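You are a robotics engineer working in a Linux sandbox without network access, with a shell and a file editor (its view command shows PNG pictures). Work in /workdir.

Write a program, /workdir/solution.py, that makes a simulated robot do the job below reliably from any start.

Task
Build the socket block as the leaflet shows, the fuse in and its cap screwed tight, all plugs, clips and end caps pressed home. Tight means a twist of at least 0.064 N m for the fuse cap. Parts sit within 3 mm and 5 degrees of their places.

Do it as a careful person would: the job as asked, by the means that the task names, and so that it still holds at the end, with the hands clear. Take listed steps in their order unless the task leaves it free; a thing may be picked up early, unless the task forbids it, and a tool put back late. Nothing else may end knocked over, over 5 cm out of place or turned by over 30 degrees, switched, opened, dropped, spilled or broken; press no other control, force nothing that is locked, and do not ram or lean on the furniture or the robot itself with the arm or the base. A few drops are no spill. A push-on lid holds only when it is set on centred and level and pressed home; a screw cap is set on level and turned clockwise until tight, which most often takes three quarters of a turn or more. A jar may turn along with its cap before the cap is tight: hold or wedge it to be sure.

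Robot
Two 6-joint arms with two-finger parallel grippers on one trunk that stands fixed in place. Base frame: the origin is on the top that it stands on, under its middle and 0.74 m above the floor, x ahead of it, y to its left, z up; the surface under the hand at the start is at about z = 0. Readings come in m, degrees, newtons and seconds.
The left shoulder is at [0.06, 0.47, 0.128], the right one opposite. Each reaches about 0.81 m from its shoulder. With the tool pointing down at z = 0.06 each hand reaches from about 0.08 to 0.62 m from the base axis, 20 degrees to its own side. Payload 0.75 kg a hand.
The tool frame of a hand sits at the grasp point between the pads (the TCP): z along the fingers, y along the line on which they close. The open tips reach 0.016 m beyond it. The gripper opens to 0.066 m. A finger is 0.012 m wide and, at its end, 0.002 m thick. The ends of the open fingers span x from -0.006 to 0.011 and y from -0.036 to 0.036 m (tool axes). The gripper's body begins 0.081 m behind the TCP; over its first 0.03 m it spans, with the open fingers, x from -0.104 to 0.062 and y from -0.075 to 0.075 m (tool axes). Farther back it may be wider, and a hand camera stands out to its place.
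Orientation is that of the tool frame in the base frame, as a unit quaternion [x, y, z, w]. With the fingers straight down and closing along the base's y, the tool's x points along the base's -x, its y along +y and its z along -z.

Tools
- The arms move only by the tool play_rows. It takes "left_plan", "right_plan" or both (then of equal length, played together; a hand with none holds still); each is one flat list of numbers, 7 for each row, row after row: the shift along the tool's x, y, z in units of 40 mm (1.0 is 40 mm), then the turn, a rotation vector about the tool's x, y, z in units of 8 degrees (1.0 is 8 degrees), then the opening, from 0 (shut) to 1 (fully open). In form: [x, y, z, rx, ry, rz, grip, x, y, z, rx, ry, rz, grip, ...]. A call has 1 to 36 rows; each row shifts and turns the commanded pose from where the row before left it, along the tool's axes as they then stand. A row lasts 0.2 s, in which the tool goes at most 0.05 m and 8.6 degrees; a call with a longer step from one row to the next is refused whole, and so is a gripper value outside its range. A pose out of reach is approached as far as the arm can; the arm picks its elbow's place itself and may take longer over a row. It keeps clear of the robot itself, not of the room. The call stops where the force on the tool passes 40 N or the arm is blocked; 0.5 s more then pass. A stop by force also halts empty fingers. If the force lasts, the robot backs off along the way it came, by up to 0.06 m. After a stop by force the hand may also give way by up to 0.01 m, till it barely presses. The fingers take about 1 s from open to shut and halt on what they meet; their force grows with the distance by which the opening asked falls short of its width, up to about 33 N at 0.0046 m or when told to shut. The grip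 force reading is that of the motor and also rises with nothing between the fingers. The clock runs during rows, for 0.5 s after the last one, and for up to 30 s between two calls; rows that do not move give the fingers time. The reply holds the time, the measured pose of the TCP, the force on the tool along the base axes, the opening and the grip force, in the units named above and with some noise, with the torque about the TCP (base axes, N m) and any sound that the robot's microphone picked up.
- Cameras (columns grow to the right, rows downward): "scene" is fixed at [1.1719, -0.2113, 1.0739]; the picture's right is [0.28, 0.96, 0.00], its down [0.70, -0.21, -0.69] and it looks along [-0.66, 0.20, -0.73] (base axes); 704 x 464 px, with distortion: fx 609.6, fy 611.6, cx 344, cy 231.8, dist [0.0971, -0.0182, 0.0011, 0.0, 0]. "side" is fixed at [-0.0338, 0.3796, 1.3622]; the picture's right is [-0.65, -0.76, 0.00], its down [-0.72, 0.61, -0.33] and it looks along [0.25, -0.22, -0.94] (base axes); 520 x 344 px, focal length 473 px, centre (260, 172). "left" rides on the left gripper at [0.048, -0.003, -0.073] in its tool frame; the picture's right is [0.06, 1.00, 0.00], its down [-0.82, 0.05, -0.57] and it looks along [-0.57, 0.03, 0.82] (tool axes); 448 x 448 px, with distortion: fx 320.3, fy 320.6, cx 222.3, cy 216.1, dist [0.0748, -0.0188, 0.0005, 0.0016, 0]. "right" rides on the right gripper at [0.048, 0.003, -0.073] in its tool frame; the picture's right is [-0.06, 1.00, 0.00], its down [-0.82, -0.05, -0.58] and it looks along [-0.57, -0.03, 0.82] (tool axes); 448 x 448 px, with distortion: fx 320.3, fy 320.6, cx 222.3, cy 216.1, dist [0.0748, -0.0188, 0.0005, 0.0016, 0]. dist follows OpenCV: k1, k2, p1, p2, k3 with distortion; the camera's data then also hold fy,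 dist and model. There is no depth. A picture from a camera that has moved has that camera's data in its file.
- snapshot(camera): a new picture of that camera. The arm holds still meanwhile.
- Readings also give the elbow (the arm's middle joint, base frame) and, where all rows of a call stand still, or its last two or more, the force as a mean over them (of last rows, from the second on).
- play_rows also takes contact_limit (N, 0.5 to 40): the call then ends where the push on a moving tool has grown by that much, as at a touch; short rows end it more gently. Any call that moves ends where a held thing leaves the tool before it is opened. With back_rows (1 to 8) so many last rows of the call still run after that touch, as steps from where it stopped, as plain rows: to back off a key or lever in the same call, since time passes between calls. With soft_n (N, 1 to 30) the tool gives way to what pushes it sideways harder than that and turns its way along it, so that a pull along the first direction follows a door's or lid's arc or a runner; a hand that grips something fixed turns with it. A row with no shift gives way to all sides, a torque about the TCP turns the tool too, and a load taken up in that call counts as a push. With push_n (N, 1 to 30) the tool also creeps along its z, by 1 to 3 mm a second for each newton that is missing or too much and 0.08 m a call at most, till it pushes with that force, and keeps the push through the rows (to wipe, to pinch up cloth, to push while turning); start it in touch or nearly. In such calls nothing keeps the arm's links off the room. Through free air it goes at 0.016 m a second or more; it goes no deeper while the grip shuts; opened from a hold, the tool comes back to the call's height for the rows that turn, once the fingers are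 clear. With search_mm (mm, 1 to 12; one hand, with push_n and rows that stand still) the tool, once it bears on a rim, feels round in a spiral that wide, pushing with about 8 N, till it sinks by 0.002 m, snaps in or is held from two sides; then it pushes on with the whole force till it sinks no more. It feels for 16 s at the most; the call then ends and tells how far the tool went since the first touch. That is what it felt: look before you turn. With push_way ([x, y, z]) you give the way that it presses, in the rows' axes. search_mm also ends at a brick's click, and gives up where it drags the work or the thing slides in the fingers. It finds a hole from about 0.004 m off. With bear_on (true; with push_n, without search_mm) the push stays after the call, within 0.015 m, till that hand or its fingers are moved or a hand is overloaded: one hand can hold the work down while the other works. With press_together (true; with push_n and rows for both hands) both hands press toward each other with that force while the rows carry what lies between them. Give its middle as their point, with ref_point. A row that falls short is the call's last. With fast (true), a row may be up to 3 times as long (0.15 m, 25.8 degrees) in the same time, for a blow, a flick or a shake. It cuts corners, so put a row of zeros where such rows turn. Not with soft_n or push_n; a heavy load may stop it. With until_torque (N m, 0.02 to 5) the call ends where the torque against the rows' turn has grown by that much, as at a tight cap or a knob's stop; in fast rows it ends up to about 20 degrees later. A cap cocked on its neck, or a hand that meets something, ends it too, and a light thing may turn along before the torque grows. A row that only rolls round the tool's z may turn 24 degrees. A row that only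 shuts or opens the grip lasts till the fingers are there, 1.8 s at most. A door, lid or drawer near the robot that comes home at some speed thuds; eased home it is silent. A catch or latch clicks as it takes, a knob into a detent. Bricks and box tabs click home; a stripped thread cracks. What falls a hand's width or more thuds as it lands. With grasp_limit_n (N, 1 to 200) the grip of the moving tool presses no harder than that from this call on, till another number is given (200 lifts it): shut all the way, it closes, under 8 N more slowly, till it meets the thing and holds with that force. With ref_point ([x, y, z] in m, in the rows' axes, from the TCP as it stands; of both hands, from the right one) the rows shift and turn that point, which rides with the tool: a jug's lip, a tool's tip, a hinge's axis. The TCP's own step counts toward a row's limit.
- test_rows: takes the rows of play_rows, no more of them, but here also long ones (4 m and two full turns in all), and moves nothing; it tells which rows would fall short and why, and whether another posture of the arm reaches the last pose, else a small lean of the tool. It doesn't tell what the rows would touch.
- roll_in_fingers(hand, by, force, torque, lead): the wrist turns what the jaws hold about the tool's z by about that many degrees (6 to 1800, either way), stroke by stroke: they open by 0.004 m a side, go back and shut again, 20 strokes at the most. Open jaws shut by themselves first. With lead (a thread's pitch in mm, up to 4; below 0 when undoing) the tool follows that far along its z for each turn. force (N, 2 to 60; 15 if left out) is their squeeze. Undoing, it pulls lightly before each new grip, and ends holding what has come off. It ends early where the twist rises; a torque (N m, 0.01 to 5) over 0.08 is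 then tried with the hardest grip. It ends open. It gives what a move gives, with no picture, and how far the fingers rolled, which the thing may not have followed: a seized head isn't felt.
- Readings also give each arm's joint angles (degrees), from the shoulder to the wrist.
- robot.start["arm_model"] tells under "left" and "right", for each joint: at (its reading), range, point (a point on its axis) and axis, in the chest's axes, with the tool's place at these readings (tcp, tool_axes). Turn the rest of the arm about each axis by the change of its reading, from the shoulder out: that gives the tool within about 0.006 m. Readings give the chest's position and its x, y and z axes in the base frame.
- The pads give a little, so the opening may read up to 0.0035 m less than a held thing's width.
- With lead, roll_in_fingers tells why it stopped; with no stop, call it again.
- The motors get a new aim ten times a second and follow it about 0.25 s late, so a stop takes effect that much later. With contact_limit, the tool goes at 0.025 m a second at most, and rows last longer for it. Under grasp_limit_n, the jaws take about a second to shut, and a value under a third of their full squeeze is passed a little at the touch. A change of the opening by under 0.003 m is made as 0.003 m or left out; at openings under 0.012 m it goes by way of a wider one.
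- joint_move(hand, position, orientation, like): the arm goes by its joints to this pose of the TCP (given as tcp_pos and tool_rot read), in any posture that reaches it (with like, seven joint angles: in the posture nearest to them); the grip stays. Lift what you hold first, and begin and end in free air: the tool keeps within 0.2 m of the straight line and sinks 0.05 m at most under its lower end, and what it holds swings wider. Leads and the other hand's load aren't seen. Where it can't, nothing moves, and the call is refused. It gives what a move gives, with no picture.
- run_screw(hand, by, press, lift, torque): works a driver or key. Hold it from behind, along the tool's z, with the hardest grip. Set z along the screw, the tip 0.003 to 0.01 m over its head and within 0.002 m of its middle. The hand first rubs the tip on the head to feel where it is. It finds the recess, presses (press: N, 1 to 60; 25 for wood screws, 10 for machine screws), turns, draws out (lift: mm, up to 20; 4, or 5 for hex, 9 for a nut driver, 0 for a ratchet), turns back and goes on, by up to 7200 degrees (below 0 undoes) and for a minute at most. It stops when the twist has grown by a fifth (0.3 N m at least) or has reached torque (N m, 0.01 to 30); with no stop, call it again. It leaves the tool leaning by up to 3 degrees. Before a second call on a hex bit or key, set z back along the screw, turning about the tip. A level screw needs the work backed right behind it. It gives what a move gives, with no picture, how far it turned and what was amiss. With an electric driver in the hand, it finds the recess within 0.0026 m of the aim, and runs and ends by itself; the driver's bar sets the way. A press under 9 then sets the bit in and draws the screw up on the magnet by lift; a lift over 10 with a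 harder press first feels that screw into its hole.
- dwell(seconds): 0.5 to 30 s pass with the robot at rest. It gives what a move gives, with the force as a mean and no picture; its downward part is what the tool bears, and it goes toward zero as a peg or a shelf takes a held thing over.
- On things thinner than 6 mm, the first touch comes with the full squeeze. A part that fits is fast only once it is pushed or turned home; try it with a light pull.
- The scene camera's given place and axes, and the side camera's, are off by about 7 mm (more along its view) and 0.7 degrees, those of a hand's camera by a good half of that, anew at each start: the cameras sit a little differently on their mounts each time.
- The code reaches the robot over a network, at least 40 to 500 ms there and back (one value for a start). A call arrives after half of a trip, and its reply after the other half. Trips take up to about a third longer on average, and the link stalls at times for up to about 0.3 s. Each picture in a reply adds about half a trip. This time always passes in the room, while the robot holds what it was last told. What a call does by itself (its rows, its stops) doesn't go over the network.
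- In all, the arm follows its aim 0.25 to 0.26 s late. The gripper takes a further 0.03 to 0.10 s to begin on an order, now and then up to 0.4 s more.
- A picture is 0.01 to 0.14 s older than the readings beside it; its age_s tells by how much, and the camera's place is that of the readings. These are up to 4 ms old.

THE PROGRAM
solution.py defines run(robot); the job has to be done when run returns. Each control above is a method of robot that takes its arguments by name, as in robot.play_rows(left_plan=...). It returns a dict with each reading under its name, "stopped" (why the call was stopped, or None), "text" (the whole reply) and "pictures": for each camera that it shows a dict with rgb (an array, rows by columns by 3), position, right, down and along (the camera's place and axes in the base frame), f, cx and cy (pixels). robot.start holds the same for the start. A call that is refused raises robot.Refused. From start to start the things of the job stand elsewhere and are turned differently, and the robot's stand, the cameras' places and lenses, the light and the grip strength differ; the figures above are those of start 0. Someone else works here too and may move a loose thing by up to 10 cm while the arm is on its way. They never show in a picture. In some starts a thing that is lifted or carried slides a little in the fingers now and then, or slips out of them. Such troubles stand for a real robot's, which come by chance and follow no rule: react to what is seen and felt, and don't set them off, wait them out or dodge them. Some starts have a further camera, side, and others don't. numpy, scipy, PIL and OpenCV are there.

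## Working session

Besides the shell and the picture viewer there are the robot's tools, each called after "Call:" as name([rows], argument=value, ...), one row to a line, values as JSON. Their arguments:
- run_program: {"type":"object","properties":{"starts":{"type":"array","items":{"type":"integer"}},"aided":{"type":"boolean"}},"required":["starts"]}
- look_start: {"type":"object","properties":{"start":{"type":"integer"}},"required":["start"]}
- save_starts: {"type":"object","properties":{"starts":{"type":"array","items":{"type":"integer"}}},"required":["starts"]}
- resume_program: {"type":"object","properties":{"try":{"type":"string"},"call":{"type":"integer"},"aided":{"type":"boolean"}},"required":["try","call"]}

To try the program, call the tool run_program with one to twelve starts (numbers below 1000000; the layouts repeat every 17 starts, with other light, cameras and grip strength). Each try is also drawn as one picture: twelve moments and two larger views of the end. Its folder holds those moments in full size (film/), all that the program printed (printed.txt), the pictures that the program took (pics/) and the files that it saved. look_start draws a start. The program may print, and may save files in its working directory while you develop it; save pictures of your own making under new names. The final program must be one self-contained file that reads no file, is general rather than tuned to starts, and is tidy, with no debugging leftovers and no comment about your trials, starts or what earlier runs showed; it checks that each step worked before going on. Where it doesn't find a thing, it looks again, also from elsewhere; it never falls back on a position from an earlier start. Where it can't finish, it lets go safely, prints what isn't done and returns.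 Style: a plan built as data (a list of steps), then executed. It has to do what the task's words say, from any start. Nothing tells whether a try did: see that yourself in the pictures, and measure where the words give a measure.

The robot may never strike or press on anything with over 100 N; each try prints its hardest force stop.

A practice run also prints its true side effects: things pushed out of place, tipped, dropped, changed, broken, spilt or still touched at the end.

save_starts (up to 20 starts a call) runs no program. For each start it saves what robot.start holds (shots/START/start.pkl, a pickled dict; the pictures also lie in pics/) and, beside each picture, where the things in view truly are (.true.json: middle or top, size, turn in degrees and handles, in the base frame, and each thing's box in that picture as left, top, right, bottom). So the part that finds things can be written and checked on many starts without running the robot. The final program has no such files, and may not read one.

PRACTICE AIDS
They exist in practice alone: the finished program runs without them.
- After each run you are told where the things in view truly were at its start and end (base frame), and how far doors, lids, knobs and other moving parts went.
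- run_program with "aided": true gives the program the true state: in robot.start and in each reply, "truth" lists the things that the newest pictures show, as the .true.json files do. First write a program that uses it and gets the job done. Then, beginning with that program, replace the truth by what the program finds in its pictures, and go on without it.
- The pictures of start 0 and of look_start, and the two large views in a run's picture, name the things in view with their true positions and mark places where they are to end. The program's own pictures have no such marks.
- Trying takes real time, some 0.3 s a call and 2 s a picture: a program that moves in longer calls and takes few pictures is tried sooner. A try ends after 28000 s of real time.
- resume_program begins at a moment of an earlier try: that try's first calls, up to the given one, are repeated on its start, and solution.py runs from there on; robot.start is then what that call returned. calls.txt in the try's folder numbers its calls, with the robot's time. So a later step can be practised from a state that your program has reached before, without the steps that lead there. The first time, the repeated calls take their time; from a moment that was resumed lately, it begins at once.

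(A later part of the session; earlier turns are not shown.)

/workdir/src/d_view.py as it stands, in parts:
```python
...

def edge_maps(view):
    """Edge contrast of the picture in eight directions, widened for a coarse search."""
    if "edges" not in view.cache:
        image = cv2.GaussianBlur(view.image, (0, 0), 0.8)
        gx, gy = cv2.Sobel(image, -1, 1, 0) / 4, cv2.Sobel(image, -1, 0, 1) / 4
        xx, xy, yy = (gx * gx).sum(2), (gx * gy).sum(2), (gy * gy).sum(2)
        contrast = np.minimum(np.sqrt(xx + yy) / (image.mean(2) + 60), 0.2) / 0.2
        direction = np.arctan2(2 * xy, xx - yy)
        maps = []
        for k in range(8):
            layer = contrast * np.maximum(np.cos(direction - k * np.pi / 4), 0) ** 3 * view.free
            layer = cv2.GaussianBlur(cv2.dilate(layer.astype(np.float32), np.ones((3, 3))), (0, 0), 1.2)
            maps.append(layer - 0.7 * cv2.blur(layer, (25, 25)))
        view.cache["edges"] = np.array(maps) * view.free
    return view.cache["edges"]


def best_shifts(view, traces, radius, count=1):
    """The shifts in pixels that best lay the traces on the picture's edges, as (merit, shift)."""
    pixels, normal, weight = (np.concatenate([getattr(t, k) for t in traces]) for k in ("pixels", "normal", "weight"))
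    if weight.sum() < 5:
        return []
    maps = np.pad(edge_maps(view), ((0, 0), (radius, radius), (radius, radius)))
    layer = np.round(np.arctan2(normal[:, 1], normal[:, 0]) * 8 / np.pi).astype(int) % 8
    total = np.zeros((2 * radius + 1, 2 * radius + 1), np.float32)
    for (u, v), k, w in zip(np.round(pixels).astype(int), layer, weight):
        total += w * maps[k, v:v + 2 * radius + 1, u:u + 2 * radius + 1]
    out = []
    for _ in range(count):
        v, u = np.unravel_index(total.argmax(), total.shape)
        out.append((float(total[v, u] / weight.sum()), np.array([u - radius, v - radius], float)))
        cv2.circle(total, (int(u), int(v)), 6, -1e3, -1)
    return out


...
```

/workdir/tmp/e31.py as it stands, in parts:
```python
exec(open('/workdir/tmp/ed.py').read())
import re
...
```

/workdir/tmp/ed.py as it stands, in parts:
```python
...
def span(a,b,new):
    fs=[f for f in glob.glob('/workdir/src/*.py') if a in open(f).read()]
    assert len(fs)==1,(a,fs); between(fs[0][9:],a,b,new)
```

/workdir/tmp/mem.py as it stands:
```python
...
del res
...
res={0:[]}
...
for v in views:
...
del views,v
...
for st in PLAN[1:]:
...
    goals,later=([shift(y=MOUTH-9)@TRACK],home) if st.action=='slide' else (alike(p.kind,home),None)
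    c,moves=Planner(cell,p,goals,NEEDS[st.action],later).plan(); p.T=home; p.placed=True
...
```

```bash
cd /workdir; sed -n 1,270p src/k_job.py
```

```text
# ---------------------------------------------------------------- the job

NEEDS = {"press": Needs(8, 58), "slide": Needs(25, 52), "drop": Needs(45, 30), "screw": Needs(4, 40)}


class Step(collections.namedtuple("Step", "action part carrier place aside clear", defaults=(None, None, 0.0, 12.0))):
    """One step: place is the part's final pose in its carrier's frame; it comes from clear above, and from aside along the rail."""

    @property
    def key(self):
        return self.part, self.place[1, 3]


def seat(x, y, z, yaw):
    return shift(x, y, z) @ turn(EZ, yaw)


MODULES = ("switch module", "white outlet", "grey outlet", "red outlet", "charger module", "data module")
PLAN = [
    Step("find", "kit"),
    Step("press", "end cap", "rail", seat(0, 160.3, 33.9, 90), 2.5, 14),
    *(Step("slide", name, "rail", seat(0, 125 - 50 * k, 38, -90)) for k, name in enumerate(MODULES)),
    Step("press", "end cap", "rail", seat(0, -160.3, 33.9, 90), -2.5, 14),
    Step("drop", "fuse", "switch module", seat(10.2, 0, 20, 0)),
    Step("screw", "fuse cap", "switch module", seat(10.2, 0, 30, 0)),
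    Step("press", "clip", "rail", seat(47, 75, 27.9, 90)),
    Step("press", "clip", "rail", seat(47, -75, 27.9, 90)),
    Step("press", "outlet tester", "white outlet", seat(0, 0, 41, 90)),
    Step("press", "plug timer", "grey outlet", seat(0, 0, 37.1, 90)),
    Step("press", "phone charger", "red outlet", seat(0, 0, 38.8, 90)),
    Step("press", "purple stick", "charger module", seat(-12, 0, 40, 90)),
    Step("press", "pink stick", "charger module", seat(12, 0, 36.8, 90)),
    Step("press", "teal stick", "data module", seat(-12, 0, 38.6, 90)),
    Step("press", "white stick", "data module", seat(12, 0, 42.7, 90)),
]
# The parts, in the order in which they are easiest to tell from one another.
KIT = ("red outlet", "charger module", "data module", "outlet tester", "switch module", "white outlet", "grey outlet", "plug timer", "end cap",
       "end cap", "phone charger", "teal stick", "pink stick", "purple stick", "white stick", "clip", "clip", "fuse cap", "fuse")
TRACK, MOUTH = seat(0, 0, 38, -90), -175.1
ON_TRACK, IN_SEAT = spread(1.0, 2.0, 0.3, 0.3, 0.3, 1.2), spread(1.5, 1.5, 2.5, 2, 2, 2)
MISSES = np.stack(np.meshgrid(np.arange(-4, 4.1, 0.2), np.arange(-4, 4.1, 0.2), indexing="ij"), -1)
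CAP_GRASP = pose(DOWN, (0, 0, 14.2)) @ shift(x=-1.5)
# The twist in N m that the wrist must read for the cap to count as tight, the joint's own friction included.
TIGHT = 0.135
WIGGLE = np.array([(0, 0, 0, 1.5 * np.cos(a), 0.6 * np.sin(a), 1.5 * np.sin(a)) for a in np.arange(8) * np.pi / 2] + [np.zeros(6)])


def alike(kind, T):
    """The poses that are the same as T to this kind of part."""
    return [T @ turn(EZ, spin) @ pose(S) for S in kind.same for spin in (range(0, 360, 30) if kind.is_round else (0,))]


def nearest(kind, T, other):
    """The pose that is the same as T to this kind of part, and turned most like another."""
    T = min(alike(kind, T), key=lambda A: norm(gap(A, other)[3:]))
    return T @ turn(EZ, heading((inv(T) @ other)[:3, 0])) if kind.is_round else T


class Job(Hands):
    """The steps of the leaflet. Each action looks how far its step has got, and does what is left."""

    def __init__(self, robot):
        super().__init__(robot)
        self.parts = [Part(name) for name in KIT]
        self.named("fuse").T = shift(*FUSE_HOLDER, BOARD_TOP + 18)
        self.chosen, self.pops, self.unheard = {}, 0, 0

    def named(self, name):
        return next((part for part in self.parts if part.name == name), None)

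    def home(self, step):
        return (self.rail if step.carrier == "rail" else self.named(step.carrier).T) @ step.place

    def choose(self, step):
        """The part for a step: of the loose ones of its kind, the one that is easiest to bring."""
        if step.key not in self.chosen:
            parts = [part for part in self.parts if part.name == step.part and part not in self.chosen.values()]
            goals = alike(parts[0].kind, self.home(step))
            costs = [1e3 if part.T is None or len(parts) == 1 else Planner(self, part, goals, NEEDS[step.action]).plan()[0] for part in parts]
            part = self.chosen[step.key] = parts[int(np.argmin(costs))]
            part.carrier, part.place = self.named(step.carrier), step.place
        return self.chosen[step.key]

    def error(self, step):
        """How far a step's part is from its home: across, in height, and in turn; and the whole step to it."""
        part = self.choose(step)
        error = gap(part.T, nearest(part.kind, self.home(step), part.T))
        return norm(error[:2]), error[2], norm(error[3:]), error

    def is_in(self, step, P):
        """Whether the tip of the step's part is in its slot with the part at this pose."""
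        kind = KINDS[step.part]
        tip, home = (0, 0, -kind.half[2] - kind.tip * (not kind.is_round)), nearest(kind, self.home(step), P)
        error = apply(P, tip) - apply(home, tip)
        return norm(error[:2]) < 5.5 - 2 * kind.is_round and -4 < error[2] < 0.72 * kind.tip and norm(gap(P, home)[3:]) < 25

    def recall(self, step):
        """The step's part; one that was lost is searched for, and may turn out to be in its place."""
        part = self.choose(step)
        if part.T is None and self.holder(part) is None:
            self.observe(part)
            _, height, turned, error = self.error(step)
            if part.kind.stands:
                part.placed = abs(error[0]) < 3.5 and abs(height) < 3 and turned < 8 and MOUTH < part.T[1, 3] < 135
            else:
                part.placed = self.is_in(step, part.T)
        return part

    def refit(self, part, views):
        """Fits a part that sits in the block to pictures; returns whether they show it."""
        if part.kind.stands:
            y = (part.place if part.fast else inv(self.rail) @ part.T)[1, 3]
            cov, starts = ON_TRACK, [self.rail @ shift(y=y + dy) @ TRACK for dy in ((0, -1.5, 1.5) if part.fast else (0, -3.5, 3.5, -7, 7))]
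        else:
            cov, starts = IN_SEAT, [shift(0, y, z) @ part.T for y, z in ((0, 0), (0, 4), (0, -4), (3, 0), (-3, 0))]
        evidences, blockers = self.evidence(part, views)
        found = max((Sighting(part.kind, T, evidences, blockers, (6, 4, 3, 2), cov).node for T in starts),
                    key=lambda node: node.support - node.expected * (0.4 + 0.008 * norm(gap(node.T, starts[0])[:3])))
        log("measure", part.name, gap(found.T, part.T), f"edges {found.share:.2f}/{found.expected:.0f}", "at", (inv(self.rail) @ found.T)[:3, 3], f"{heading(found.T[:3, 0]):.1f}", "rail", gap(self.rail, np.eye(4))[[0, 1, 5]])
        shots("measure", views, [(part.kind.shape, found.T)])
        if found.share < 0.62 or part.fast and norm(gap(found.T, starts[0])[:2]) > 4:
            return False
        change = found.T @ inv(part.T)
        for other in self.resting():
            if other is part or other.placed and other.carrier is part:
                other.T = change @ other.T
        return True

    def measure(self, part):
        """Looks at a part that sits in the block, from more sides if need be; returns whether it is there."""
        for views in self.circle(part.T[:3, 3], 190, (-50, 50, 0, 110)):
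            if len(views) > 1 and self.refit(part, views):
                return True
        return False

    def check(self, step):
        """Measures how far a placed part is from its home; raises if it is neither seen there nor known to be fast."""
        part = self.choose(step)
        if not self.measure(part) and not part.fast:
            part.lose(part.T)
            raise Trouble(f"the {part.name} is not in its place")
        log("RESULT", part.name, part.fast, self.error(step)[3])
        return self.error(step)

    def find(self, _):
        self.find_loose()

    def aim(self, step):
        """Brings a part over its home and measures it there with both cameras; returns the arm and the part's goal."""
        part = self.choose(step)
        if part.carrier and self.holder(part) is None:
            self.measure(part.carrier)
        for _ in range(3):
            arm, goal = self.fetch(part, alike(part.kind, self.home(step)), NEEDS[step.action])
            self.carry(arm, shift(z=part.kind.tip + step.clear) @ goal)
            views = self.watch(arm)
            self.inspect(arm, views, exact=True)
            if part.carrier:
                self.refit(part.carrier, views)
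            goal = nearest(part.kind, self.home(step), arm.load)
            if norm(gap(goal, arm.load)[3:]) < 25 and not np.isnan(arm.solve(goal @ part.grasp)).any():
                return arm, goal
        raise Trouble(f"the {part.name} does not come to lie right in a hand")

    def enter(self, arm, T, forces, aside=0.0):
        """Feels for the opening over the tool's pose T, and raises if there is none; the part comes down from aside."""
        chance, part, snaps = np.exp(-0.5 * (MISSES ** 2).sum(-1) / 0.8 ** 2), arm.held, arm.snaps
        depth = part.kind.tip
        arm.follow(arm.line(shift(0, aside, gap(arm.tool, T)[2]) @ T, 10))
        arm.follow(arm.line(shift(0, aside, depth + 3) @ T, 10))
        for _ in range(10):
            best = np.unravel_index(cv2.GaussianBlur(chance, (0, 0), 3).argmax(), chance.shape)
            rim = shift(*MISSES[best], depth) @ T
            if not arm.settle(shift(z=1.8) @ rim, 0.4, 6, (1, 1, 3)):
                break
            log("  hover", MISSES[best], gap(arm.tool, shift(z=depth) @ T))
            for k, force in enumerate(forces):
                arm.follow([arm.solve(shift(z=min(gap(arm.tool, rim)[2], 0.5) - 1.5) @ rim)], force=-force * EZ)
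                error = gap(arm.tool, shift(z=depth) @ T)
                log("  feel", force, error, arm.reply[arm.hand + "_ft_force"])
                if error[2] < -max(2.8, 0.3 * depth * (not part.kind.is_round)) or arm.snaps > snaps:
                    return
                if k >= 3 and error[2] > -1.5:
                    break
            chance *= 1 - 0.85 * np.exp(-0.5 * ((MISSES - error[:2]) ** 2).sum(-1) / 0.6 ** 2)
            arm.follow(arm.line(shift(z=2.5 - error[2]) @ arm.tool), force=np.zeros(3))
        part.leads *= 0.3
        raise Trouble(f"the {part.name} finds no way into its place")

    def push(self, arm, T, snaps):
        """Presses straight down to the tool's pose T, harder wherever it sticks, until more than these snaps are heard."""
        T, force, relief = pose(T, (*arm.tool[:2, 3], T[2, 3])), 10.0, np.zeros(3)
        for _ in range(18):
            before = gap(arm.tool, T)
            drift = before[:3] * (1, 1, 0)
            if arm.snaps > snaps or force > 34 or before[2] < -3 or norm(drift) > 3.2:
                break
            q = arm.solve(shift(z=before[2]) @ T)
            back = -3 * unit(drift) * max(norm(drift) - 0.5, 0)
            if arm.bear_down(q + WIGGLE if force > 23 else [q], back + relief - force * EZ):
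                break
            felt = self.calibration.base[:3, :3] @ arm.reply[arm.hand + "_ft_force"]
            log("  push", round(force), gap(arm.tool, T), felt, relief[:2], f"bend {q[2]:.0f}")
            relief += 0.6 * felt * (1, 1, 0) * (norm(felt) > 29) * np.clip(1 - 6 / norm(felt[:2]), 0, 1)
            force += 3.3 * (before[2] - gap(arm.tool, T)[2] < 2)
        arm.relax()
        return arm.snaps > snaps

    def tamp(self, step):
        """Presses a part that stands in its place home with the shut fingertips; returns whether it snapped."""
        part = self.choose(step)
        top = part.T[:3, 3] + part.kind.shape.hi[:, 2].max() * EZ
        tools = np.array([pose(rot(EZ, yaw) @ DOWN, top) @ shift(-PAD_MIDDLE, 0, -TIP) for yaw in range(0, 360, 15)])
        ends = shift(z=-max(self.error(step)[1], 0)) @ tools
        room = room_of(ends, np.zeros(len(ends)), 0.0, self.obstacles(but=[part]))
        q = np.array([arm.solve(shift(z=20) @ tools) for arm in self.arms])
        cost = posture_cost(q) + strain(q, NEEDS["press"]) + np.where(room > 0.5, 0.5 * np.maximum(6 - room, 0), np.inf)
        if not np.isfinite(cost.min()):
            raise Trouble(f"no hand can press the {part.name} home")
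        a, k = np.unravel_index(cost.argmin(), cost.shape)
        arm, snaps = self.arms[a], self.arms[a].snaps
        self.park(arm.partner)
        arm.grip(0)
        self.travel(arm, q[a, k], 2)
        self.glance(arm)
        arm.follow(arm.line(shift(z=3) @ tools[k]))
        arm.settle(shift(z=2) @ tools[k], 0.5, 5, (1, 1, 3))
        arm.follow(arm.line(shift(z=-0.5) @ tools[k]), force=-3 * EZ)
        log("tamp", part.name, arm.hand, gap(arm.tool, tools[k]))
        snapped = self.push(arm, ends[k], snaps)
        part.T = shift(z=min(gap(arm.tool, tools[k])[2], 0)) @ part.T
        self.withdraw(arm)
        return snapped

    def leave(self, step, arm):
        """Lets go of a part in its slot, where a pull would lift the light rail; raises if the pictures show it outside."""
        part = arm.held
        if not part.fast:
            self.inspect(arm, [self.glance(a) for a in (arm, arm.partner) if not a.parked], exact=True)
            log("seen", gap(arm.load, nearest(part.kind, self.home(step), arm.load)))
            if not self.is_in(step, arm.load):
                raise Trouble(f"the {part.name} does not go in")
        part.placed, part.retries = True, 0
        self.release(arm)

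    def press(self, step):
        part = self.recall(step)
        if not part.placed:
            arm, goal = self.aim(step)
            snaps = arm.snaps
            self.enter(arm, goal @ part.grasp, (0, 2, 4, 7, 10, 13), step.aside)
            part.fast = self.push(arm, goal @ part.grasp, snaps)
            log("pressed", part.name, part.fast, gap(arm.load, goal))
            self.leave(step, arm)
        while part.placed:
            across, height, _, _ = self.check(step)
            if part.carrier and across > 2 and self.measure(part.carrier):
                height = self.check(step)[1]
            if part.fast and height < 2.2 + min(part.retries, 2):
                return
            if part.retries >= 4 or not (part.fast or self.is_in(step, part.T)):
                part.placed = part.fast
                break
            part.retries += 1
            part.fast |= self.tamp(step) or self.error(step)[1] < 1.2
        raise Trouble(f"the {part.name} does not go home")

    def drop(self, step):
```

```bash
cd /workdir; sed -n 271,520p src/k_job.py
```

```text
        part = self.recall(step)
        if not part.placed:
            arm, goal = self.aim(step)
            T = goal @ part.grasp
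            self.enter(arm, T, (0, 1, 2, 3, 3, 3))
            for force in (1, 2, 3, 4):
                if gap(arm.tool, T)[2] > 2:
                    arm.follow(arm.line(T, 4), force=-force * EZ)
                    log("  sink", force, gap(arm.tool, T))
            part.fast = gap(arm.tool, T)[2] < 2.5
            self.leave(step, arm)
            part.T = goal
        self.measure(part.carrier)
        across, height, _, _ = self.check(step)
        if not part.fast and (across > 2.5 or height > 3):
            part.placed = False
            raise Trouble(f"the {part.name} is not down in its holder")

    def orbit(self, arm, home, degrees, force=None):
        """Turns the tool clockwise round the cap's axis; returns the twist that the wrist is left with, in N m."""
        part = arm.held
        P = shift(z=max(arm.load[2, 3] - home[2, 3] - 0.5 * (force is not None), -0.5)) @ nearest(part.kind, home, arm.load)
        tools = [P @ turn(EZ, -a) @ part.grasp for a in np.linspace(0, degrees, int(abs(degrees) / 7) + 2)[1:]]
        if arm.follow(self.calibration.solve(arm, np.array(tools)), 2, force):
            raise Trouble(f"the {arm.hand} hand met something")
        return -arm.reading[:3, 2] @ arm.reply[arm.hand + "_moment"]

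    def stroke(self, arm, home, way):
        """Turns the cap as far as the wrist rolls, clockwise if way is 1, and grips it anew; returns whether it was tight."""
        part, taut = arm.held, [False]
        while way * arm.q[5] < 135 + 25 * taut[-1]:
            degrees = way * (6 if taut[-1] else 20)
            twist = self.orbit(arm, home, degrees, -2 * EZ)
            log("  twist", round(twist, 2), gap(arm.load, home)[:3])
            part.turned += degrees
            taut.append(way > 0 and twist > TIGHT)
            if sum(taut[-4:]) >= 3:
                return True
        arm.relax()
        P = shift(z=np.clip(arm.load[2, 3] - home[2, 3], 0, 3)) @ nearest(part.kind, home, arm.tool @ inv(CAP_GRASP))
        arm.grip(arm.width + 9)
        part.grasp = CAP_GRASP
        arm.follow(arm.line(P @ CAP_GRASP))
        self.orbit(arm, home, -150 * way - arm.q[5])
        P = pose(nearest(part.kind, home, arm.load), P[:3, 3])
        arm.settle(P @ CAP_GRASP, 0.6)
        arm.grip(0)
        part.grasp = pinched(part.kind, inv(P) @ arm.tool)
        return False

    def set_on(self, step):
        """Sets the cap level on its neck; returns the arm that holds it."""
        arm, goal = self.aim(step)
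        T = goal @ arm.held.grasp
        arm.follow(arm.line(shift(z=9) @ T, 5))
        arm.settle(shift(z=7) @ T, 0.4, 8, (1, 1, 3))
        for force in (0, 2, 4):
            arm.follow(arm.line(T, 3), force=-force * EZ)
        log("set on", gap(arm.load, goal))
        if gap(arm.load, goal)[2] > 6:
            arm.held.leads *= 0.3
            raise Trouble(f"the {arm.held.name} does not go on its neck")
        arm.held.placed, arm.held.turned = True, 0
        return arm

    def screw(self, step):
        part = self.recall(step)
        if part.placed:
            self.check(step)
        arm = self.retake(part, part.T, NEEDS["screw"]) if part.placed else self.set_on(step)
        try:
            tight = any(self.stroke(arm, self.home(step), 1) for _ in range(8))
        except Slip:
            part.T, part.placed = shift(z=1) @ self.home(step), True
            raise
        if not tight or part.turned < 270:
            for _ in range(2 if tight else 5):
                self.stroke(arm, self.home(step), -1)
            part.placed = False
            raise Trouble(f"the {part.name} does not take its thread")
        arm.relax()
        self.release(arm)
        part.T, part.fast, part.retries = self.home(step), True, part.retries + 1
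        self.measure(part.carrier)
        across, height, _, _ = self.check(step)
        if max(across - 0.8, height) > 1.2 + part.retries:
            raise Trouble(f"the {part.name} is not down on its neck")

    def retake(self, part, goal, needs, later=None):
        """Takes a part that sits in the block in a grasp that serves up to the goal; returns the arm."""
        cost, arm, grasp = Planner(self, part, [goal], needs, later).direct()
        log("direct", cost, arm.hand)
        if not np.isfinite(cost):
            raise Trouble(f"no hand can take hold of the {part.name}")
        self.take(arm, part, grasp)
        return arm

    def along(self, arm):
        """Where the module in the hand is, across the rail and along it."""
        return (inv(self.rail) @ arm.load)[:2, 3]

    def on_rail(self, arm, x, y, z=-0.5):
        return self.rail @ shift(x, y, z) @ TRACK @ arm.held.grasp

    def advance(self, arm, x, y, force):
        """Slides the module in the hand over the floor of the rail; returns by how much it lags."""
        way = np.sign(y - self.along(arm)[1])
        stopped = arm.follow(arm.line(self.on_rail(arm, x, y), 7), 1, way * force * EY - 1.5 * EZ)
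        log("  slide to", round(y, 1), round(x, 1), force, gap(arm.tool, self.on_rail(arm, x, y, 0)), arm.reply[arm.hand + "_ft_force"])
        if stopped or gap(arm.tool, self.on_rail(arm, x, y, 0))[2] > 4:
            raise Trouble(f"the {arm.held.name} is jammed")
        return way * (y - self.along(arm)[1])

    def regrasp(self, arm):
        """Lets the module lie down flat on the pad, and takes it anew."""
        part = arm.held
        arm.relax()
        arm.grip(arm.width + 6)
        level = self.rail @ shift(*self.along(arm)) @ turn(EZ, heading((inv(self.rail) @ arm.load)[:3, 1])) @ TRACK
        found = Sighting(part.kind, level, *self.evidence(part, [self.glance(arm)]), (8, 5, 3, 2), spread(2, 2, 0.1, 0.1, 0.1, 2))
        arm.grip(0)
        before, part.grasp = part.grasp, pinched(part.kind, inv(found.T) @ arm.tool)
        log("regrasp", found, gap(inv(part.grasp), inv(before)), f"width {arm.width:.1f}", "rail", gap(self.rail, np.eye(4))[[0, 1, 5]], f"bend {arm.q[2]:.0f}")

    def thread(self, arm):
        """Feels for the way under the rail's lips, and raises if there is none."""
        offsets, part = MISSES[:, 0, 0], arm.held
        chance = np.exp(-0.5 * (offsets / 0.8) ** 2)
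        for _ in range(10):
            x = offsets[np.convolve(chance, np.hanning(9), "same").argmax()]
            arm.follow(arm.line(self.on_rail(arm, x, MOUTH - 3.5, 2)))
            arm.settle(self.on_rail(arm, x, MOUTH - 3.5, 1.5), 0.35, 6, (1, 3, 3))
            for force in (0.5, 2, 3):
                if gap(arm.tool, self.on_rail(arm, x, MOUTH, 0))[2] > 0.3:
                    arm.follow(arm.line(self.on_rail(arm, x, MOUTH - 3, -1)), force=-force * EZ)
            tried = self.along(arm)[0]
            log("  on pad", round(x, 1), gap(arm.tool, self.on_rail(arm, 0, MOUTH, 0)))
            if self.advance(arm, x, MOUTH + 6, 0.5) < 4.5 and self.advance(arm, x, MOUTH + 11, 1) < 5:
                return
            chance *= 1 - 0.85 * np.exp(-0.5 * ((offsets - tried) / 0.45) ** 2)
            self.advance(arm, self.along(arm)[0], MOUTH - 4, 0.5)
        part.placed = self.along(arm)[1] > MOUTH
        self.release(arm)
        raise Trouble(f"the {part.name} does not go under the rail's lips")

    def shove(self, arm, end):
        """Slides the module in the hand along the rail, as far towards the end as the arm goes with ease, and lets it go."""
        stops = np.linspace(self.along(arm)[1], end, 60)
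        tools = np.array([self.on_rail(arm, 0, y) for y in stops])
        bends = np.nan_to_num(arm.solve(np.array([tools, tools @ shift(z=-30)]))[..., 2]).min(0)
        end = end if bends.min() > min(28, bends[0] - 2) else stops[np.cumsum(bends < min(34, bends[0] - 1)) == 0][-1]
        force = 1.0
        while force < 4.3 and self.along(arm)[1] < end - 0.8:
            here = self.along(arm)[1]
            lag = self.advance(arm, 0, min(end, here + 25), force)
            force += 0.7 * (lag > 3.5 or end - here < 4.5)
        arm.relax()
        self.release(arm)

    def slide(self, step):
        part, end = self.recall(step), step.place[1, 3] + 1
        for _ in range(6):
            if part.placed:
                lag = 1 - self.check(step)[3][1]
                if lag < 1.7:
                    part.fast = True
                    return
                arm = self.retake(part, shift(y=min(lag, 60)) @ part.T, NEEDS["slide"], self.home(step))
            else:
                arm, entry = self.fetch(part, [self.rail @ shift(y=MOUTH - 9) @ TRACK], NEEDS["slide"], self.home(step))
                self.lower(arm, entry)
                part.placed = True
                self.regrasp(arm)
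            if self.along(arm)[1] < MOUTH + 1:
                self.thread(arm)
            self.shove(arm, end)
        raise Trouble(f"the {part.name} does not slide home")

    def recover(self):
        """Lifts the hands clear after a step went wrong; what is in its place is let go first."""
        for arm in sorted(self.arms, key=lambda a: -a.tool[2, 3]):
            if arm.held is not None and arm.held.placed:
                self.release(arm)
            elif not arm.parked and arm.tool[2, 3] < 130:
                arm.follow(arm.line(shift(z=30) @ arm.tool, 6), force=np.zeros(3))

    def perform(self, step):
        """Tries a step until it is done; returns what stands in its way if it cannot be."""
        failures, trouble = 0, None
        for _ in range(20):
            try:
                if trouble:
                    self.recover()
                for arm in self.arms:
                    if arm.held is not None and failures in (3, 5):
                        self.set_aside(arm)
                getattr(self, step.action)(step)
                return None
            except Exception as caught:
                log("TROUBLE", repr(caught), "" if isinstance(caught, Trouble) else __import__("traceback").format_exc())
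                trouble = caught
                failures += not isinstance(caught, Slip)
            if failures == 8:
                break
        return trouble

    def mend(self, done):
        """Presses parts home again if one was heard to pop out and not to snap back, the likeliest first."""
        arm, pressed = self.arms[0], [step for step in done[::-1] if step.action == "press"]
        popped, self.pops = arm.sounds["pop"] > self.pops, arm.sounds["pop"]
        for step in sorted(pressed, key=lambda s: s.part != "end cap") if popped else ():
            if arm.snaps + self.unheard < len(pressed):
                log("MEND", step.part, dict(arm.sounds))
                part = self.choose(step)
                part.fast, part.retries = False, 0
                trouble = self.perform(step)
                if trouble:
                    return trouble
        self.unheard = len(pressed) - arm.snaps
        return None

    def clear(self):
        """Leaves what the hands hold on the table, and takes them away from the block."""
            self.recover()
        for arm in self.arms:
            if arm.held is not None:
                    self.set_aside(arm)
        for arm in self.arms:
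                self.park(arm)


def run(robot):
    job = Job(robot)
    for k, step in enumerate(PLAN):
        log("=== step", k - 1, step.part, "t", job.arms[0].reply["time"])
        trouble = job.perform(step) or job.mend(PLAN[:k + 1])
        log("saved", save(job, f"s{k - 1}"), dict(job.arms[0].sounds))
        if trouble:
            log("FAILED", step.part, trouble)
            job.clear()
            print(f"Stopped because {trouble}. Not done:", ", ".join(f"{left.action} {left.part}" for left in PLAN[k:]))
            return
    job.clear()
    print("The socket block is built.")
```

```bash
cd /workdir; cat src/f_arm.py; cat tmp/dev.py tmp/build.py tmp/ld.py tmp/mem.py tmp/x_b.py
```

```text
# ---------------------------------------------------------------- one arm

OPEN = 66.0


def read_pose(reply, hand):
    return pose(Rotation.from_quat(reply[hand + "_tool_rot"]).as_matrix(), 1000 * np.array(reply[hand + "_tcp_pos"], float))


class Arm:
    """Drives one arm in joint space, against the play that friction gives each joint."""
    PLAY = np.array([0.14, 0.52, 0.44, 0.13, 0.21, 0.19])
    PLAY_PER_LOAD = np.array([0, 0.08, 0, 0, 0, 0])
    SAG_PER_LOAD = np.array([0, -0.19, -0.1, -0.6, -0.5, 0])
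    STIFFNESS = np.array([0.75, 4.6, 3.96, 0.175, 0.65, 0.18])
    WAIST = 76.2

    def __init__(self, robot, hand, calibration):
        start = robot.start
        self.robot, self.hand, self.calibration = robot, hand, calibration
        self.index, self.side = HANDS.index(hand), 1 if hand == "left" else -1
        self.chain = Chain(start["arm_model"][hand], pose(np.array(start["chest axes"], float).T,
                                                          1000 * np.array(start["chest position"], float)))
        self.limits = self.chain.limits + (6, -6)
        self.limits[0], self.limits[2, 0], self.limits[4, 0] = (2 - self.WAIST, self.WAIST - 2), 14, 14
        self.sounds, self.partner = collections.Counter(), None
        self.note(start)
        self.command, self.opening = self.reading, OPEN
        self.centre, self.slack = np.zeros(6), self.PLAY
        view = View(start["pictures"][hand])
        self.given_mount = inv(self.reading) @ view.read
        self.mount = find_mount(view, self.given_mount, self.width).T
        self.held, self.parked = None, False
        self.calls = np.inf

    def take(self, reply):
        """Takes in the reply to a move; returns why the robot stopped, or None."""
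        for arm in (self, self.partner):
            arm.hear(reply)
            arm.note(reply)
        stopped = reply["stopped"] or next((key for key in reply if "out of reach" in key), None)
        if stopped:
            log("STOPPED", self.hand, stopped)
            self.lose_aim()
        self.check_hold("left the tool" in str(stopped))
        self.partner.check_hold()
        return stopped

    def hear(self, reply):
        self.sounds.update(re.findall("snap|pop", str(reply.get("heard"))))

    @property
    def snaps(self):
        """How many more parts have been heard to snap in than to pop out."""
        return self.sounds["snap"] - self.sounds["pop"]

    def note(self, reply):
        self.reply = reply
        self.reading = read_pose(reply, self.hand)
        self.q = self.chain.inverse(self.reading)
        self.width = 1000 * reply[self.hand + "_width"]

    @property
    def tool(self):
        return self.place(self.q)

    @property
    def load(self):
        """The pose of the part in the hand."""
        return self.tool @ inv(self.held.grasp)

    def place(self, q):
        return self.calibration.place(self, q)

    def solve(self, T):
        """The joint readings for a true pose of the tool; NaN where the arm cannot take it."""
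        q = self.calibration.solve(self, T)
        inside = ((q > self.limits[:, 0]) & (q < self.limits[:, 1])).all(-1) & self.chain.allows(q)
        return np.where(inside[..., None], q, np.nan)

    def offset(self, q, way):
        """How far the joints' aim must lie from q for them to get there going this way."""
        loads = self.chain.loads(q)
        return self.centre + self.SAG_PER_LOAD * loads + way * (self.slack + self.PLAY_PER_LOAD * np.abs(loads))

    def send(self, commands):
        """Plays commanded poses, one row each; returns why the robot stopped, or None."""
        rows, poses, last = [], [], self.command
        for T in commands:
            step = gap(T, last)
            count = max(1, int(np.ceil(max(norm(step[:3]) / 48, norm(step[3:]) / 8.3))))
            for goal in [moved(last, step * (k + 1) / count) for k in range(count)]:
                local = inv(last) @ goal
                rows.append([*local[:3, 3] / 40, *logv(local) / 8, self.opening / OPEN])
                poses.append(goal)
                last = goal
        for k in range(0, len(rows), 36):
            plan = [float(v) for row in rows[k:k + 36] for v in row]
            reply = self.robot.play_rows(**{self.hand + "_plan": plan})
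            self.command, self.calls = poses[k:k + 36][-1], self.calls + 1
            stopped = self.take(reply)
            if stopped:
                return stopped
        return None

    def check_hold(self, gone=False):
        """Raises if a part has left the shut fingers."""
        part = self.held
        if part is not None and self.opening == 0 and (gone or self.width < 0.55 * 2 * part.kind.half.min()):
            part.lose(self.load)
            self.held = None
            raise Slip(f"the {part.name} slipped out of the {self.hand} hand")

    def lose_aim(self):
        """Notes that the robot may have changed the aims of both arms by itself."""
        for arm in (self, self.partner):
            arm.command, arm.calls, arm.centre = arm.reading, np.inf, np.zeros(6)

    def regain_aim(self):
        """Tells the robot its aim outright, as the errors of relative rows add up over the calls; for free air only."""
        T = self.chain.forward(self.q + self.offset(self.q, 0) - self.centre)[0]
        with contextlib.suppress(self.robot.Refused):
            reply = self.robot.joint_move(hand=self.hand, position=(T[:3, 3] / 1000).tolist(), like=self.reply[self.hand + "_joint angles"],
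                                          orientation=Rotation.from_matrix(T[:3, :3]).as_quat().tolist())
            self.command, self.calls, self.centre = T, 0, np.zeros(6)
            self.take(reply)

    def follow(self, path, still=0, force=None, against_play=1):
        """Takes the joints along a path, pressing with a force in newtons if one is given.

        against_play tells which joints are helped over their friction. After a move through free air the
        joints' offsets are measured anew.
        """
        commands, anchor = [], self.q
        for q in path:
            anchor = np.clip(anchor, q - 0.12, q + 0.12)
            way = against_play * (q - anchor) / 0.12
            aim = q + self.offset(q, way) + (0 if force is None else self.lead(q, force))
            aim[0] = np.clip(aim[0], -self.WAIST, self.WAIST)
            commands.append(self.chain.forward(aim)[0])
        self.parked = False
        stopped = self.send(commands + commands[-1:] * still)
        note(way=way, force=force, goal=path[-1])
        if force is None and not stopped:
            error = np.clip(path[-1] - self.q, -1, 1)
            self.centre = np.clip(0.95 * self.centre + 0.6 * error, -1.3, 1.3)
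            self.slack = np.clip(self.slack + 0.06 * way * error, 0.5 * self.PLAY, 2 * self.PLAY)
        return stopped

    def lead(self, q, force):
        """How far the joints' aim must lie ahead of them for the tool to press with this force."""
        local = self.calibration.base[:3, :3].T @ force
        return np.degrees(self.chain.jacobian(q)[:3].T @ local) / 1000 / self.STIFFNESS

    def bear_down(self, path, force):
        """Presses hard; the shoulder, which has the most friction, is led ahead so that it gives way together with the elbow."""
        return self.follow(np.add(path, (0, 0.45, 0, 0, 0, 0)), 1, force, np.array([1, 0, 0, 1, 1, 1]))

    def grip(self, opening):
        self.opening = float(np.clip(opening, 12.5, OPEN)) if opening else 0.0
        self.send([self.command])

    def spaced(self, stops, pace=40.0, twist=8.0):
        """Joint angles along straight joint moves through the stops, at most pace apart."""
        path = []
        for a, b in zip(stops, stops[1:]):
            T = self.chain.forward(np.linspace(a, b, 7))[0]
            steps = np.array([gap(B, A) for A, B in zip(T, T[1:])])
            count = 6 * max(np.linalg.norm(steps[:, :3], axis=1).max() / pace, np.linalg.norm(steps[:, 3:], axis=1).max() / twist)
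            path += list(np.linspace(a, b, int(count) + 2)[1:])

    def line(self, T, pace=10.0):
        """Joint angles along a straight move of the tool, as far as the arm reaches."""
        start = self.tool
        step = gap(T, start)
        count = int(max(norm(step[:3]) / pace, norm(step[3:]) / 5)) + 1
        path = self.calibration.solve(self, np.array([moved(start, step * (k + 1) / count) for k in range(count)]))
        path = path[np.cumsum(~(path[:, 2] > 8)) == 0]
        return path if len(path) else np.array([self.q])

    def settle(self, T, tolerance=0.6, tries=5, slack=(1, 1, 1)):
        """Brings the tool onto T by small corrections, unless something holds it back; slack widens the tolerance by axis."""
        before, last, centre = np.inf, None, self.centre
        for k in range(tries):
            error = gap(T, self.tool)
            if max(norm(error[:3] / slack), 0.5 * norm(error[3:])) < tolerance * (1 + 0.15 * k):
                break
            if k > 1 and norm(error[:3]) > max(2.5, 0.8 * before) and error[:3] @ last[:3] > 0.8 * before ** 2:
                log("  BLOCKED", self.hand, error, self.reply[self.hand + "_ft_force"])
                self.centre = centre
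                self.relax()
                return False
            before, last = norm(error[:3]), error
            self.follow(self.line(T, 40))
        return True

    def relax(self):
        self.follow([self.q], force=np.zeros(3))

    def solids(self, q=None):
        """The gripper and the forearm as obstacles."""
        q = self.q if q is None else q
        T = self.place(q)
        base = self.calibration.frames(self.calibration.state[self.index])[0]
        points = apply(base, self.chain.forward(q)[1])
        out = [solid.at(T) for solid in make_gripper(round(self.width))]
        for a, b in ((points[1], points[2]), (points[2], points[4])):
            out.append(Solid(corners((-45, -45, -40), (45, 45, norm(b - a) + 30))).at(pose(axes(b - a, np.cross(EZ, b - a)), a)))
        return out

    def snap(self):
        """A picture from the hand camera, with the fingers masked, and the joint readings that go with it."""
        reply = self.robot.snapshot(camera=self.hand)
        self.hear(reply)
        self.partner.hear(reply)
        view = View(reply["pictures"][self.hand])
        view.blockers = [] if self.partner.parked else [(Hand(self.partner.width), self.partner.tool)]
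        view.arm, view.q, view.opening = self, self.chain.inverse(view.read @ inv(self.given_mount)), self.width
        view.mask_fingers(self.mount, self.width)
        self.q = view.q
        return view
# ---- development helpers (not part of the final program)
import pickle,time,os,sys,io
np.set_printoptions(precision=2,suppress=True,linewidth=170)
LOG=open('log.txt','w'); CALLS=[0]; TRACE=[]
def log(*a): print(f'[{CALLS[0]}]',*a,file=LOG,flush=True)
class Spy:
    def __init__(s,r): s.r=r; s.start=r.start; s.Refused=r.Refused
    def __getattr__(s,n):
        f=getattr(s.r,n)
        def g(**k):
            CALLS[0]+=1; out=f(**k); s.last=out
            return out
        return g
_take=Arm.take
_hear=Arm.hear
def hear(self,reply):
    _hear(self,reply)
    if reply.get('heard') and self.index==0: log('HEARD',reply['heard'])
Arm.hear=hear
def take(self,reply):
  try: return _take(self,reply)
  finally:
    TRACE.append(dict(call=CALLS[0],hand=self.hand,q=self.q,other=self.partner.q,centre=self.centre,slack=self.slack,t=reply['time'],F=reply[self.hand+'_ft_force'],M=reply[self.hand+'_moment'],w=self.width,g=reply[self.hand+'_gripper_force'],stopped=reply.get('stopped')))
Arm.take=take
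_send=Arm.send
def send(self,commands,**k):
    out=_send(self,commands,**k); TRACE[-1]['cmd']=self.chain.inverse(self.command); return out
Arm.send=send
class P(pickle.Pickler):
    def persistent_id(s,o):
        if isinstance(o,Spy): return 'robot'
        if isinstance(o,Kind): return [k for k,v in KINDS.items() if v is o][0]
    def reducer_override(s,o):
        if isinstance(o,type) and globals().get(o.__name__) is o and o.__module__==Arm.__module__: return eval,('__import__("builtins").GL["%s"]'%o.__name__,)
        return NotImplemented
import builtins; builtins.GL=globals()
def save(obj,name):
    with open(name+'.pkl','wb') as f: P(f).dump((CALLS[0],obj))
    return name
def load(path,robot):
    u=pickle.Unpickler(open(path,'rb')); u.persistent_load=lambda i: robot if i=='robot' else KINDS[i]
    CALLS[0],obj=u.load(); return obj

N=[0]
def note(**k): TRACE[-1].update(k)
def shots(name,views,bodies=()):
    for view in views:
        im=cv2.resize(np.uint8(255*(np.clip(view.image,0,255)/255)**0.7)[:,:,::-1],None,fx=1.5,fy=1.5)
        for sh,T in bodies:
            for p in Trace(view,view.pose,sh,T).pixels: cv2.circle(im,tuple(int(x) for x in np.round(((p+0.5)*1.5-0.5)*4)),4,(0,255,0),-1,cv2.LINE_AA,2)
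        cv2.imwrite(f'v{CALLS[0]:04d}_{N[0]%10}_{name}.jpg',im); N[0]+=1
Sighting.__repr__=lambda s:f'<fill {s.fill:.2f} edges {s.edges:.2f}/{s.node.expected:.0f} q {s.quality:.2f} lead {np.min(getattr(s,"leads",[0,0])[1:],initial=99):.0f}>'
Node.__repr__=lambda s:f'<cam {s.share:.2f}/{s.expected:.0f} {"ok" if getattr(s,"trusted",0) else "UNTRUSTED"} {getattr(s,"surprise",0):.1f}>'
def guarded(f):
    def run(robot):
        import traceback
        try: f(Spy(robot))
        except BaseException: log(traceback.format_exc()); raise
        finally: pickle.dump(TRACE,open('trace.pkl','wb')); log('end; robot time',TRACE[-1]['t'] if TRACE else 0,'cpu',round(time.process_time()))
    return run

def truth(job,*names):
    for t in job.robot.last.get('truth') or []:
        if any(n==t.get('name') for n in names): log('   TRUTH',{k:v for k,v in t.items() if k not in ('box','size','size_m')})
def steps(job,ks):
    import traceback
    done=[]
    for k in ks:
        step=PLAN[k]
        log('=== step',k,step.part,'t',TRACE[-1]['t'],time.strftime('%H:%M:%S'))
        try:
            trouble=job.perform(step)
            if not trouble: done.append(step); job.mend(done)
        except Exception:
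            log(traceback.format_exc()); trouble='crash'
        save(job,f's{k}')
        if trouble:
            log('FAILED',step.part,trouble)
            if step.action=='slide': break
            try:
                job.recover()
                for a in job.arms:
                    if a.held: job.set_aside(a)
            except Exception:
                log(traceback.format_exc()); break
    return done
def begin(robot):
    job=Job(robot); log('base',job.calibration.base[:3,3]); job.find_loose()
    for p in job.parts: log('found',p.name,None if p.T is None else p.T[:3,3])
    save(job,'s_'); return job
import sys,glob
s=''.join(open(f).read() for f in sorted(glob.glob('/workdir/src/*.py')))
for n in sys.argv[1:]: s+='\n\n'+open('/workdir/tmp/'+n).read()
open('/workdir/solution.py','w').write(s); compile(s,'solution.py','exec')
import sys,types,builtins,pickle,glob,os
os.chdir('/workdir')
exec(open('/workdir/tmp/lib.py').read())
builtins.GL=globals()
def load(path):
    u=pickle.Unpickler(open(path,'rb')); u.persistent_load=lambda i: None if i=='robot' else KINDS[i]
    return u.load()[1]
import resource,os
exec(open('/workdir/tmp/p1.py').read().split("if __name__")[0])
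del res
print('loaded',rss())
res={0:[]}
cell=offline(0); d,views=survey(0); del d
print('views',rss(),len(views))
for v in views:
    v.arm=cell.arms[HANDS.index(v.hand)]; find_camera(v,v.pose,spread(5,5,5,2,2,2),[(BOARD,np.eye(4)),(RAIL,np.eye(4))]); cell.develop(v)
print('cams',rss())
t=time.time(); cell.find_all([p for p in cell.parts if p.name!='fuse'],views); print('found',rss(),time.time()-t)
del views,v
print('freed',rss())
for st in PLAN[1:]:
    p=cell.choose(st); home=cell.home(st)
    goals,later=([shift(y=MOUTH-9)@TRACK],home) if st.action=='slide' else (alike(p.kind,home),None)
    c,moves=Planner(cell,p,goals,NEEDS[st.action],later).plan(); p.T=home; p.placed=True
    print(p.name,rss(),end='; ')
run=guarded(run)
```

```bash
cd /workdir; cp -r src old/src4; cat > tmp/e1.py <<'EOF'
exec(open('/workdir/tmp/ed.py').read())
span('def edge_maps(view):','def best_shifts(','''def edge_maps(view, border):
    """Edge contrast of the picture in eight directions, widened for a coarse search, with an empty border."""
    image = cv2.GaussianBlur(view.image, (0, 0), 0.8)
    gx, gy = cv2.Sobel(image, -1, 1, 0) / 4, cv2.Sobel(image, -1, 0, 1) / 4
    xx, xy, yy = (gx * gx).sum(2), (gx * gy).sum(2), (gy * gy).sum(2)
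    contrast = np.minimum(np.sqrt(xx + yy) / (image.mean(2) + 60), 0.2) / 0.2
    direction = np.arctan2(2 * xy, xx - yy)
    maps = []
    for k in range(8):
        layer = contrast * np.maximum(np.cos(direction - k * np.pi / 4), 0) ** 3 * view.free
        layer = cv2.GaussianBlur(cv2.dilate(layer.astype(np.float32), np.ones((3, 3))), (0, 0), 1.2)
        maps.append(np.pad((layer - 0.7 * cv2.blur(layer, (25, 25))) * view.free, border))
    return maps


''')
EOF
cat tmp/ed.py; grep -n "edge_maps\|best_shifts\|\.cache" src/*.py
```

```text
def sub(p,*pairs):
    p='/workdir/'+p; s=open(p).read()
    for a,b in pairs:
        assert s.count(a)==1,(p,a,s.count(a)); s=s.replace(a,b)
    open(p,'w').write(s)
def between(p,a,b,new):
    p='/workdir/'+p; s=open(p).read(); assert s.count(a)==1,(p,a,s.count(a)); i=s.index(a); j=s.index(b,i+1) if b else len(s)
    open(p,'w').write(s[:i]+new+s[j:])
import glob
def rep(a,b):
    fs=[f for f in glob.glob('/workdir/src/*.py') if a in open(f).read()]
    assert len(fs)==1,(a,fs); sub(fs[0][9:],(a,b))
def span(a,b,new):
    fs=[f for f in glob.glob('/workdir/src/*.py') if a in open(f).read()]
    assert len(fs)==1,(a,fs); between(fs[0][9:],a,b,new)
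src/d_view.py:19:        self.cache, self.blockers = {}, []
src/d_view.py:187:def edge_maps(view):
src/d_view.py:189:    if "edges" not in view.cache:
src/d_view.py:200:        view.cache["edges"] = np.array(maps) * view.free
src/d_view.py:201:    return view.cache["edges"]
src/d_view.py:204:def best_shifts(view, traces, radius, count=1):
src/d_view.py:209:    maps = np.pad(edge_maps(view), ((0, 0), (radius, radius), (radius, radius)))
src/d_view.py:228:        for merit, (du, dv) in best_shifts(view, traces, 60, 2):
src/e_calib.py:100:        for merit, offset in best_shifts(view, traces, 16):
src/g_find.py:129:        if "search" not in e.view.cache:
src/g_find.py:132:            e.view.cache["search"] = index, pixels.reshape(-1, 2)[index].astype(np.float32), float(np.median(np.r_[depth.ravel()[index], 300]))
src/g_find.py:133:        index, pixels, depth = e.view.cache["search"]
```

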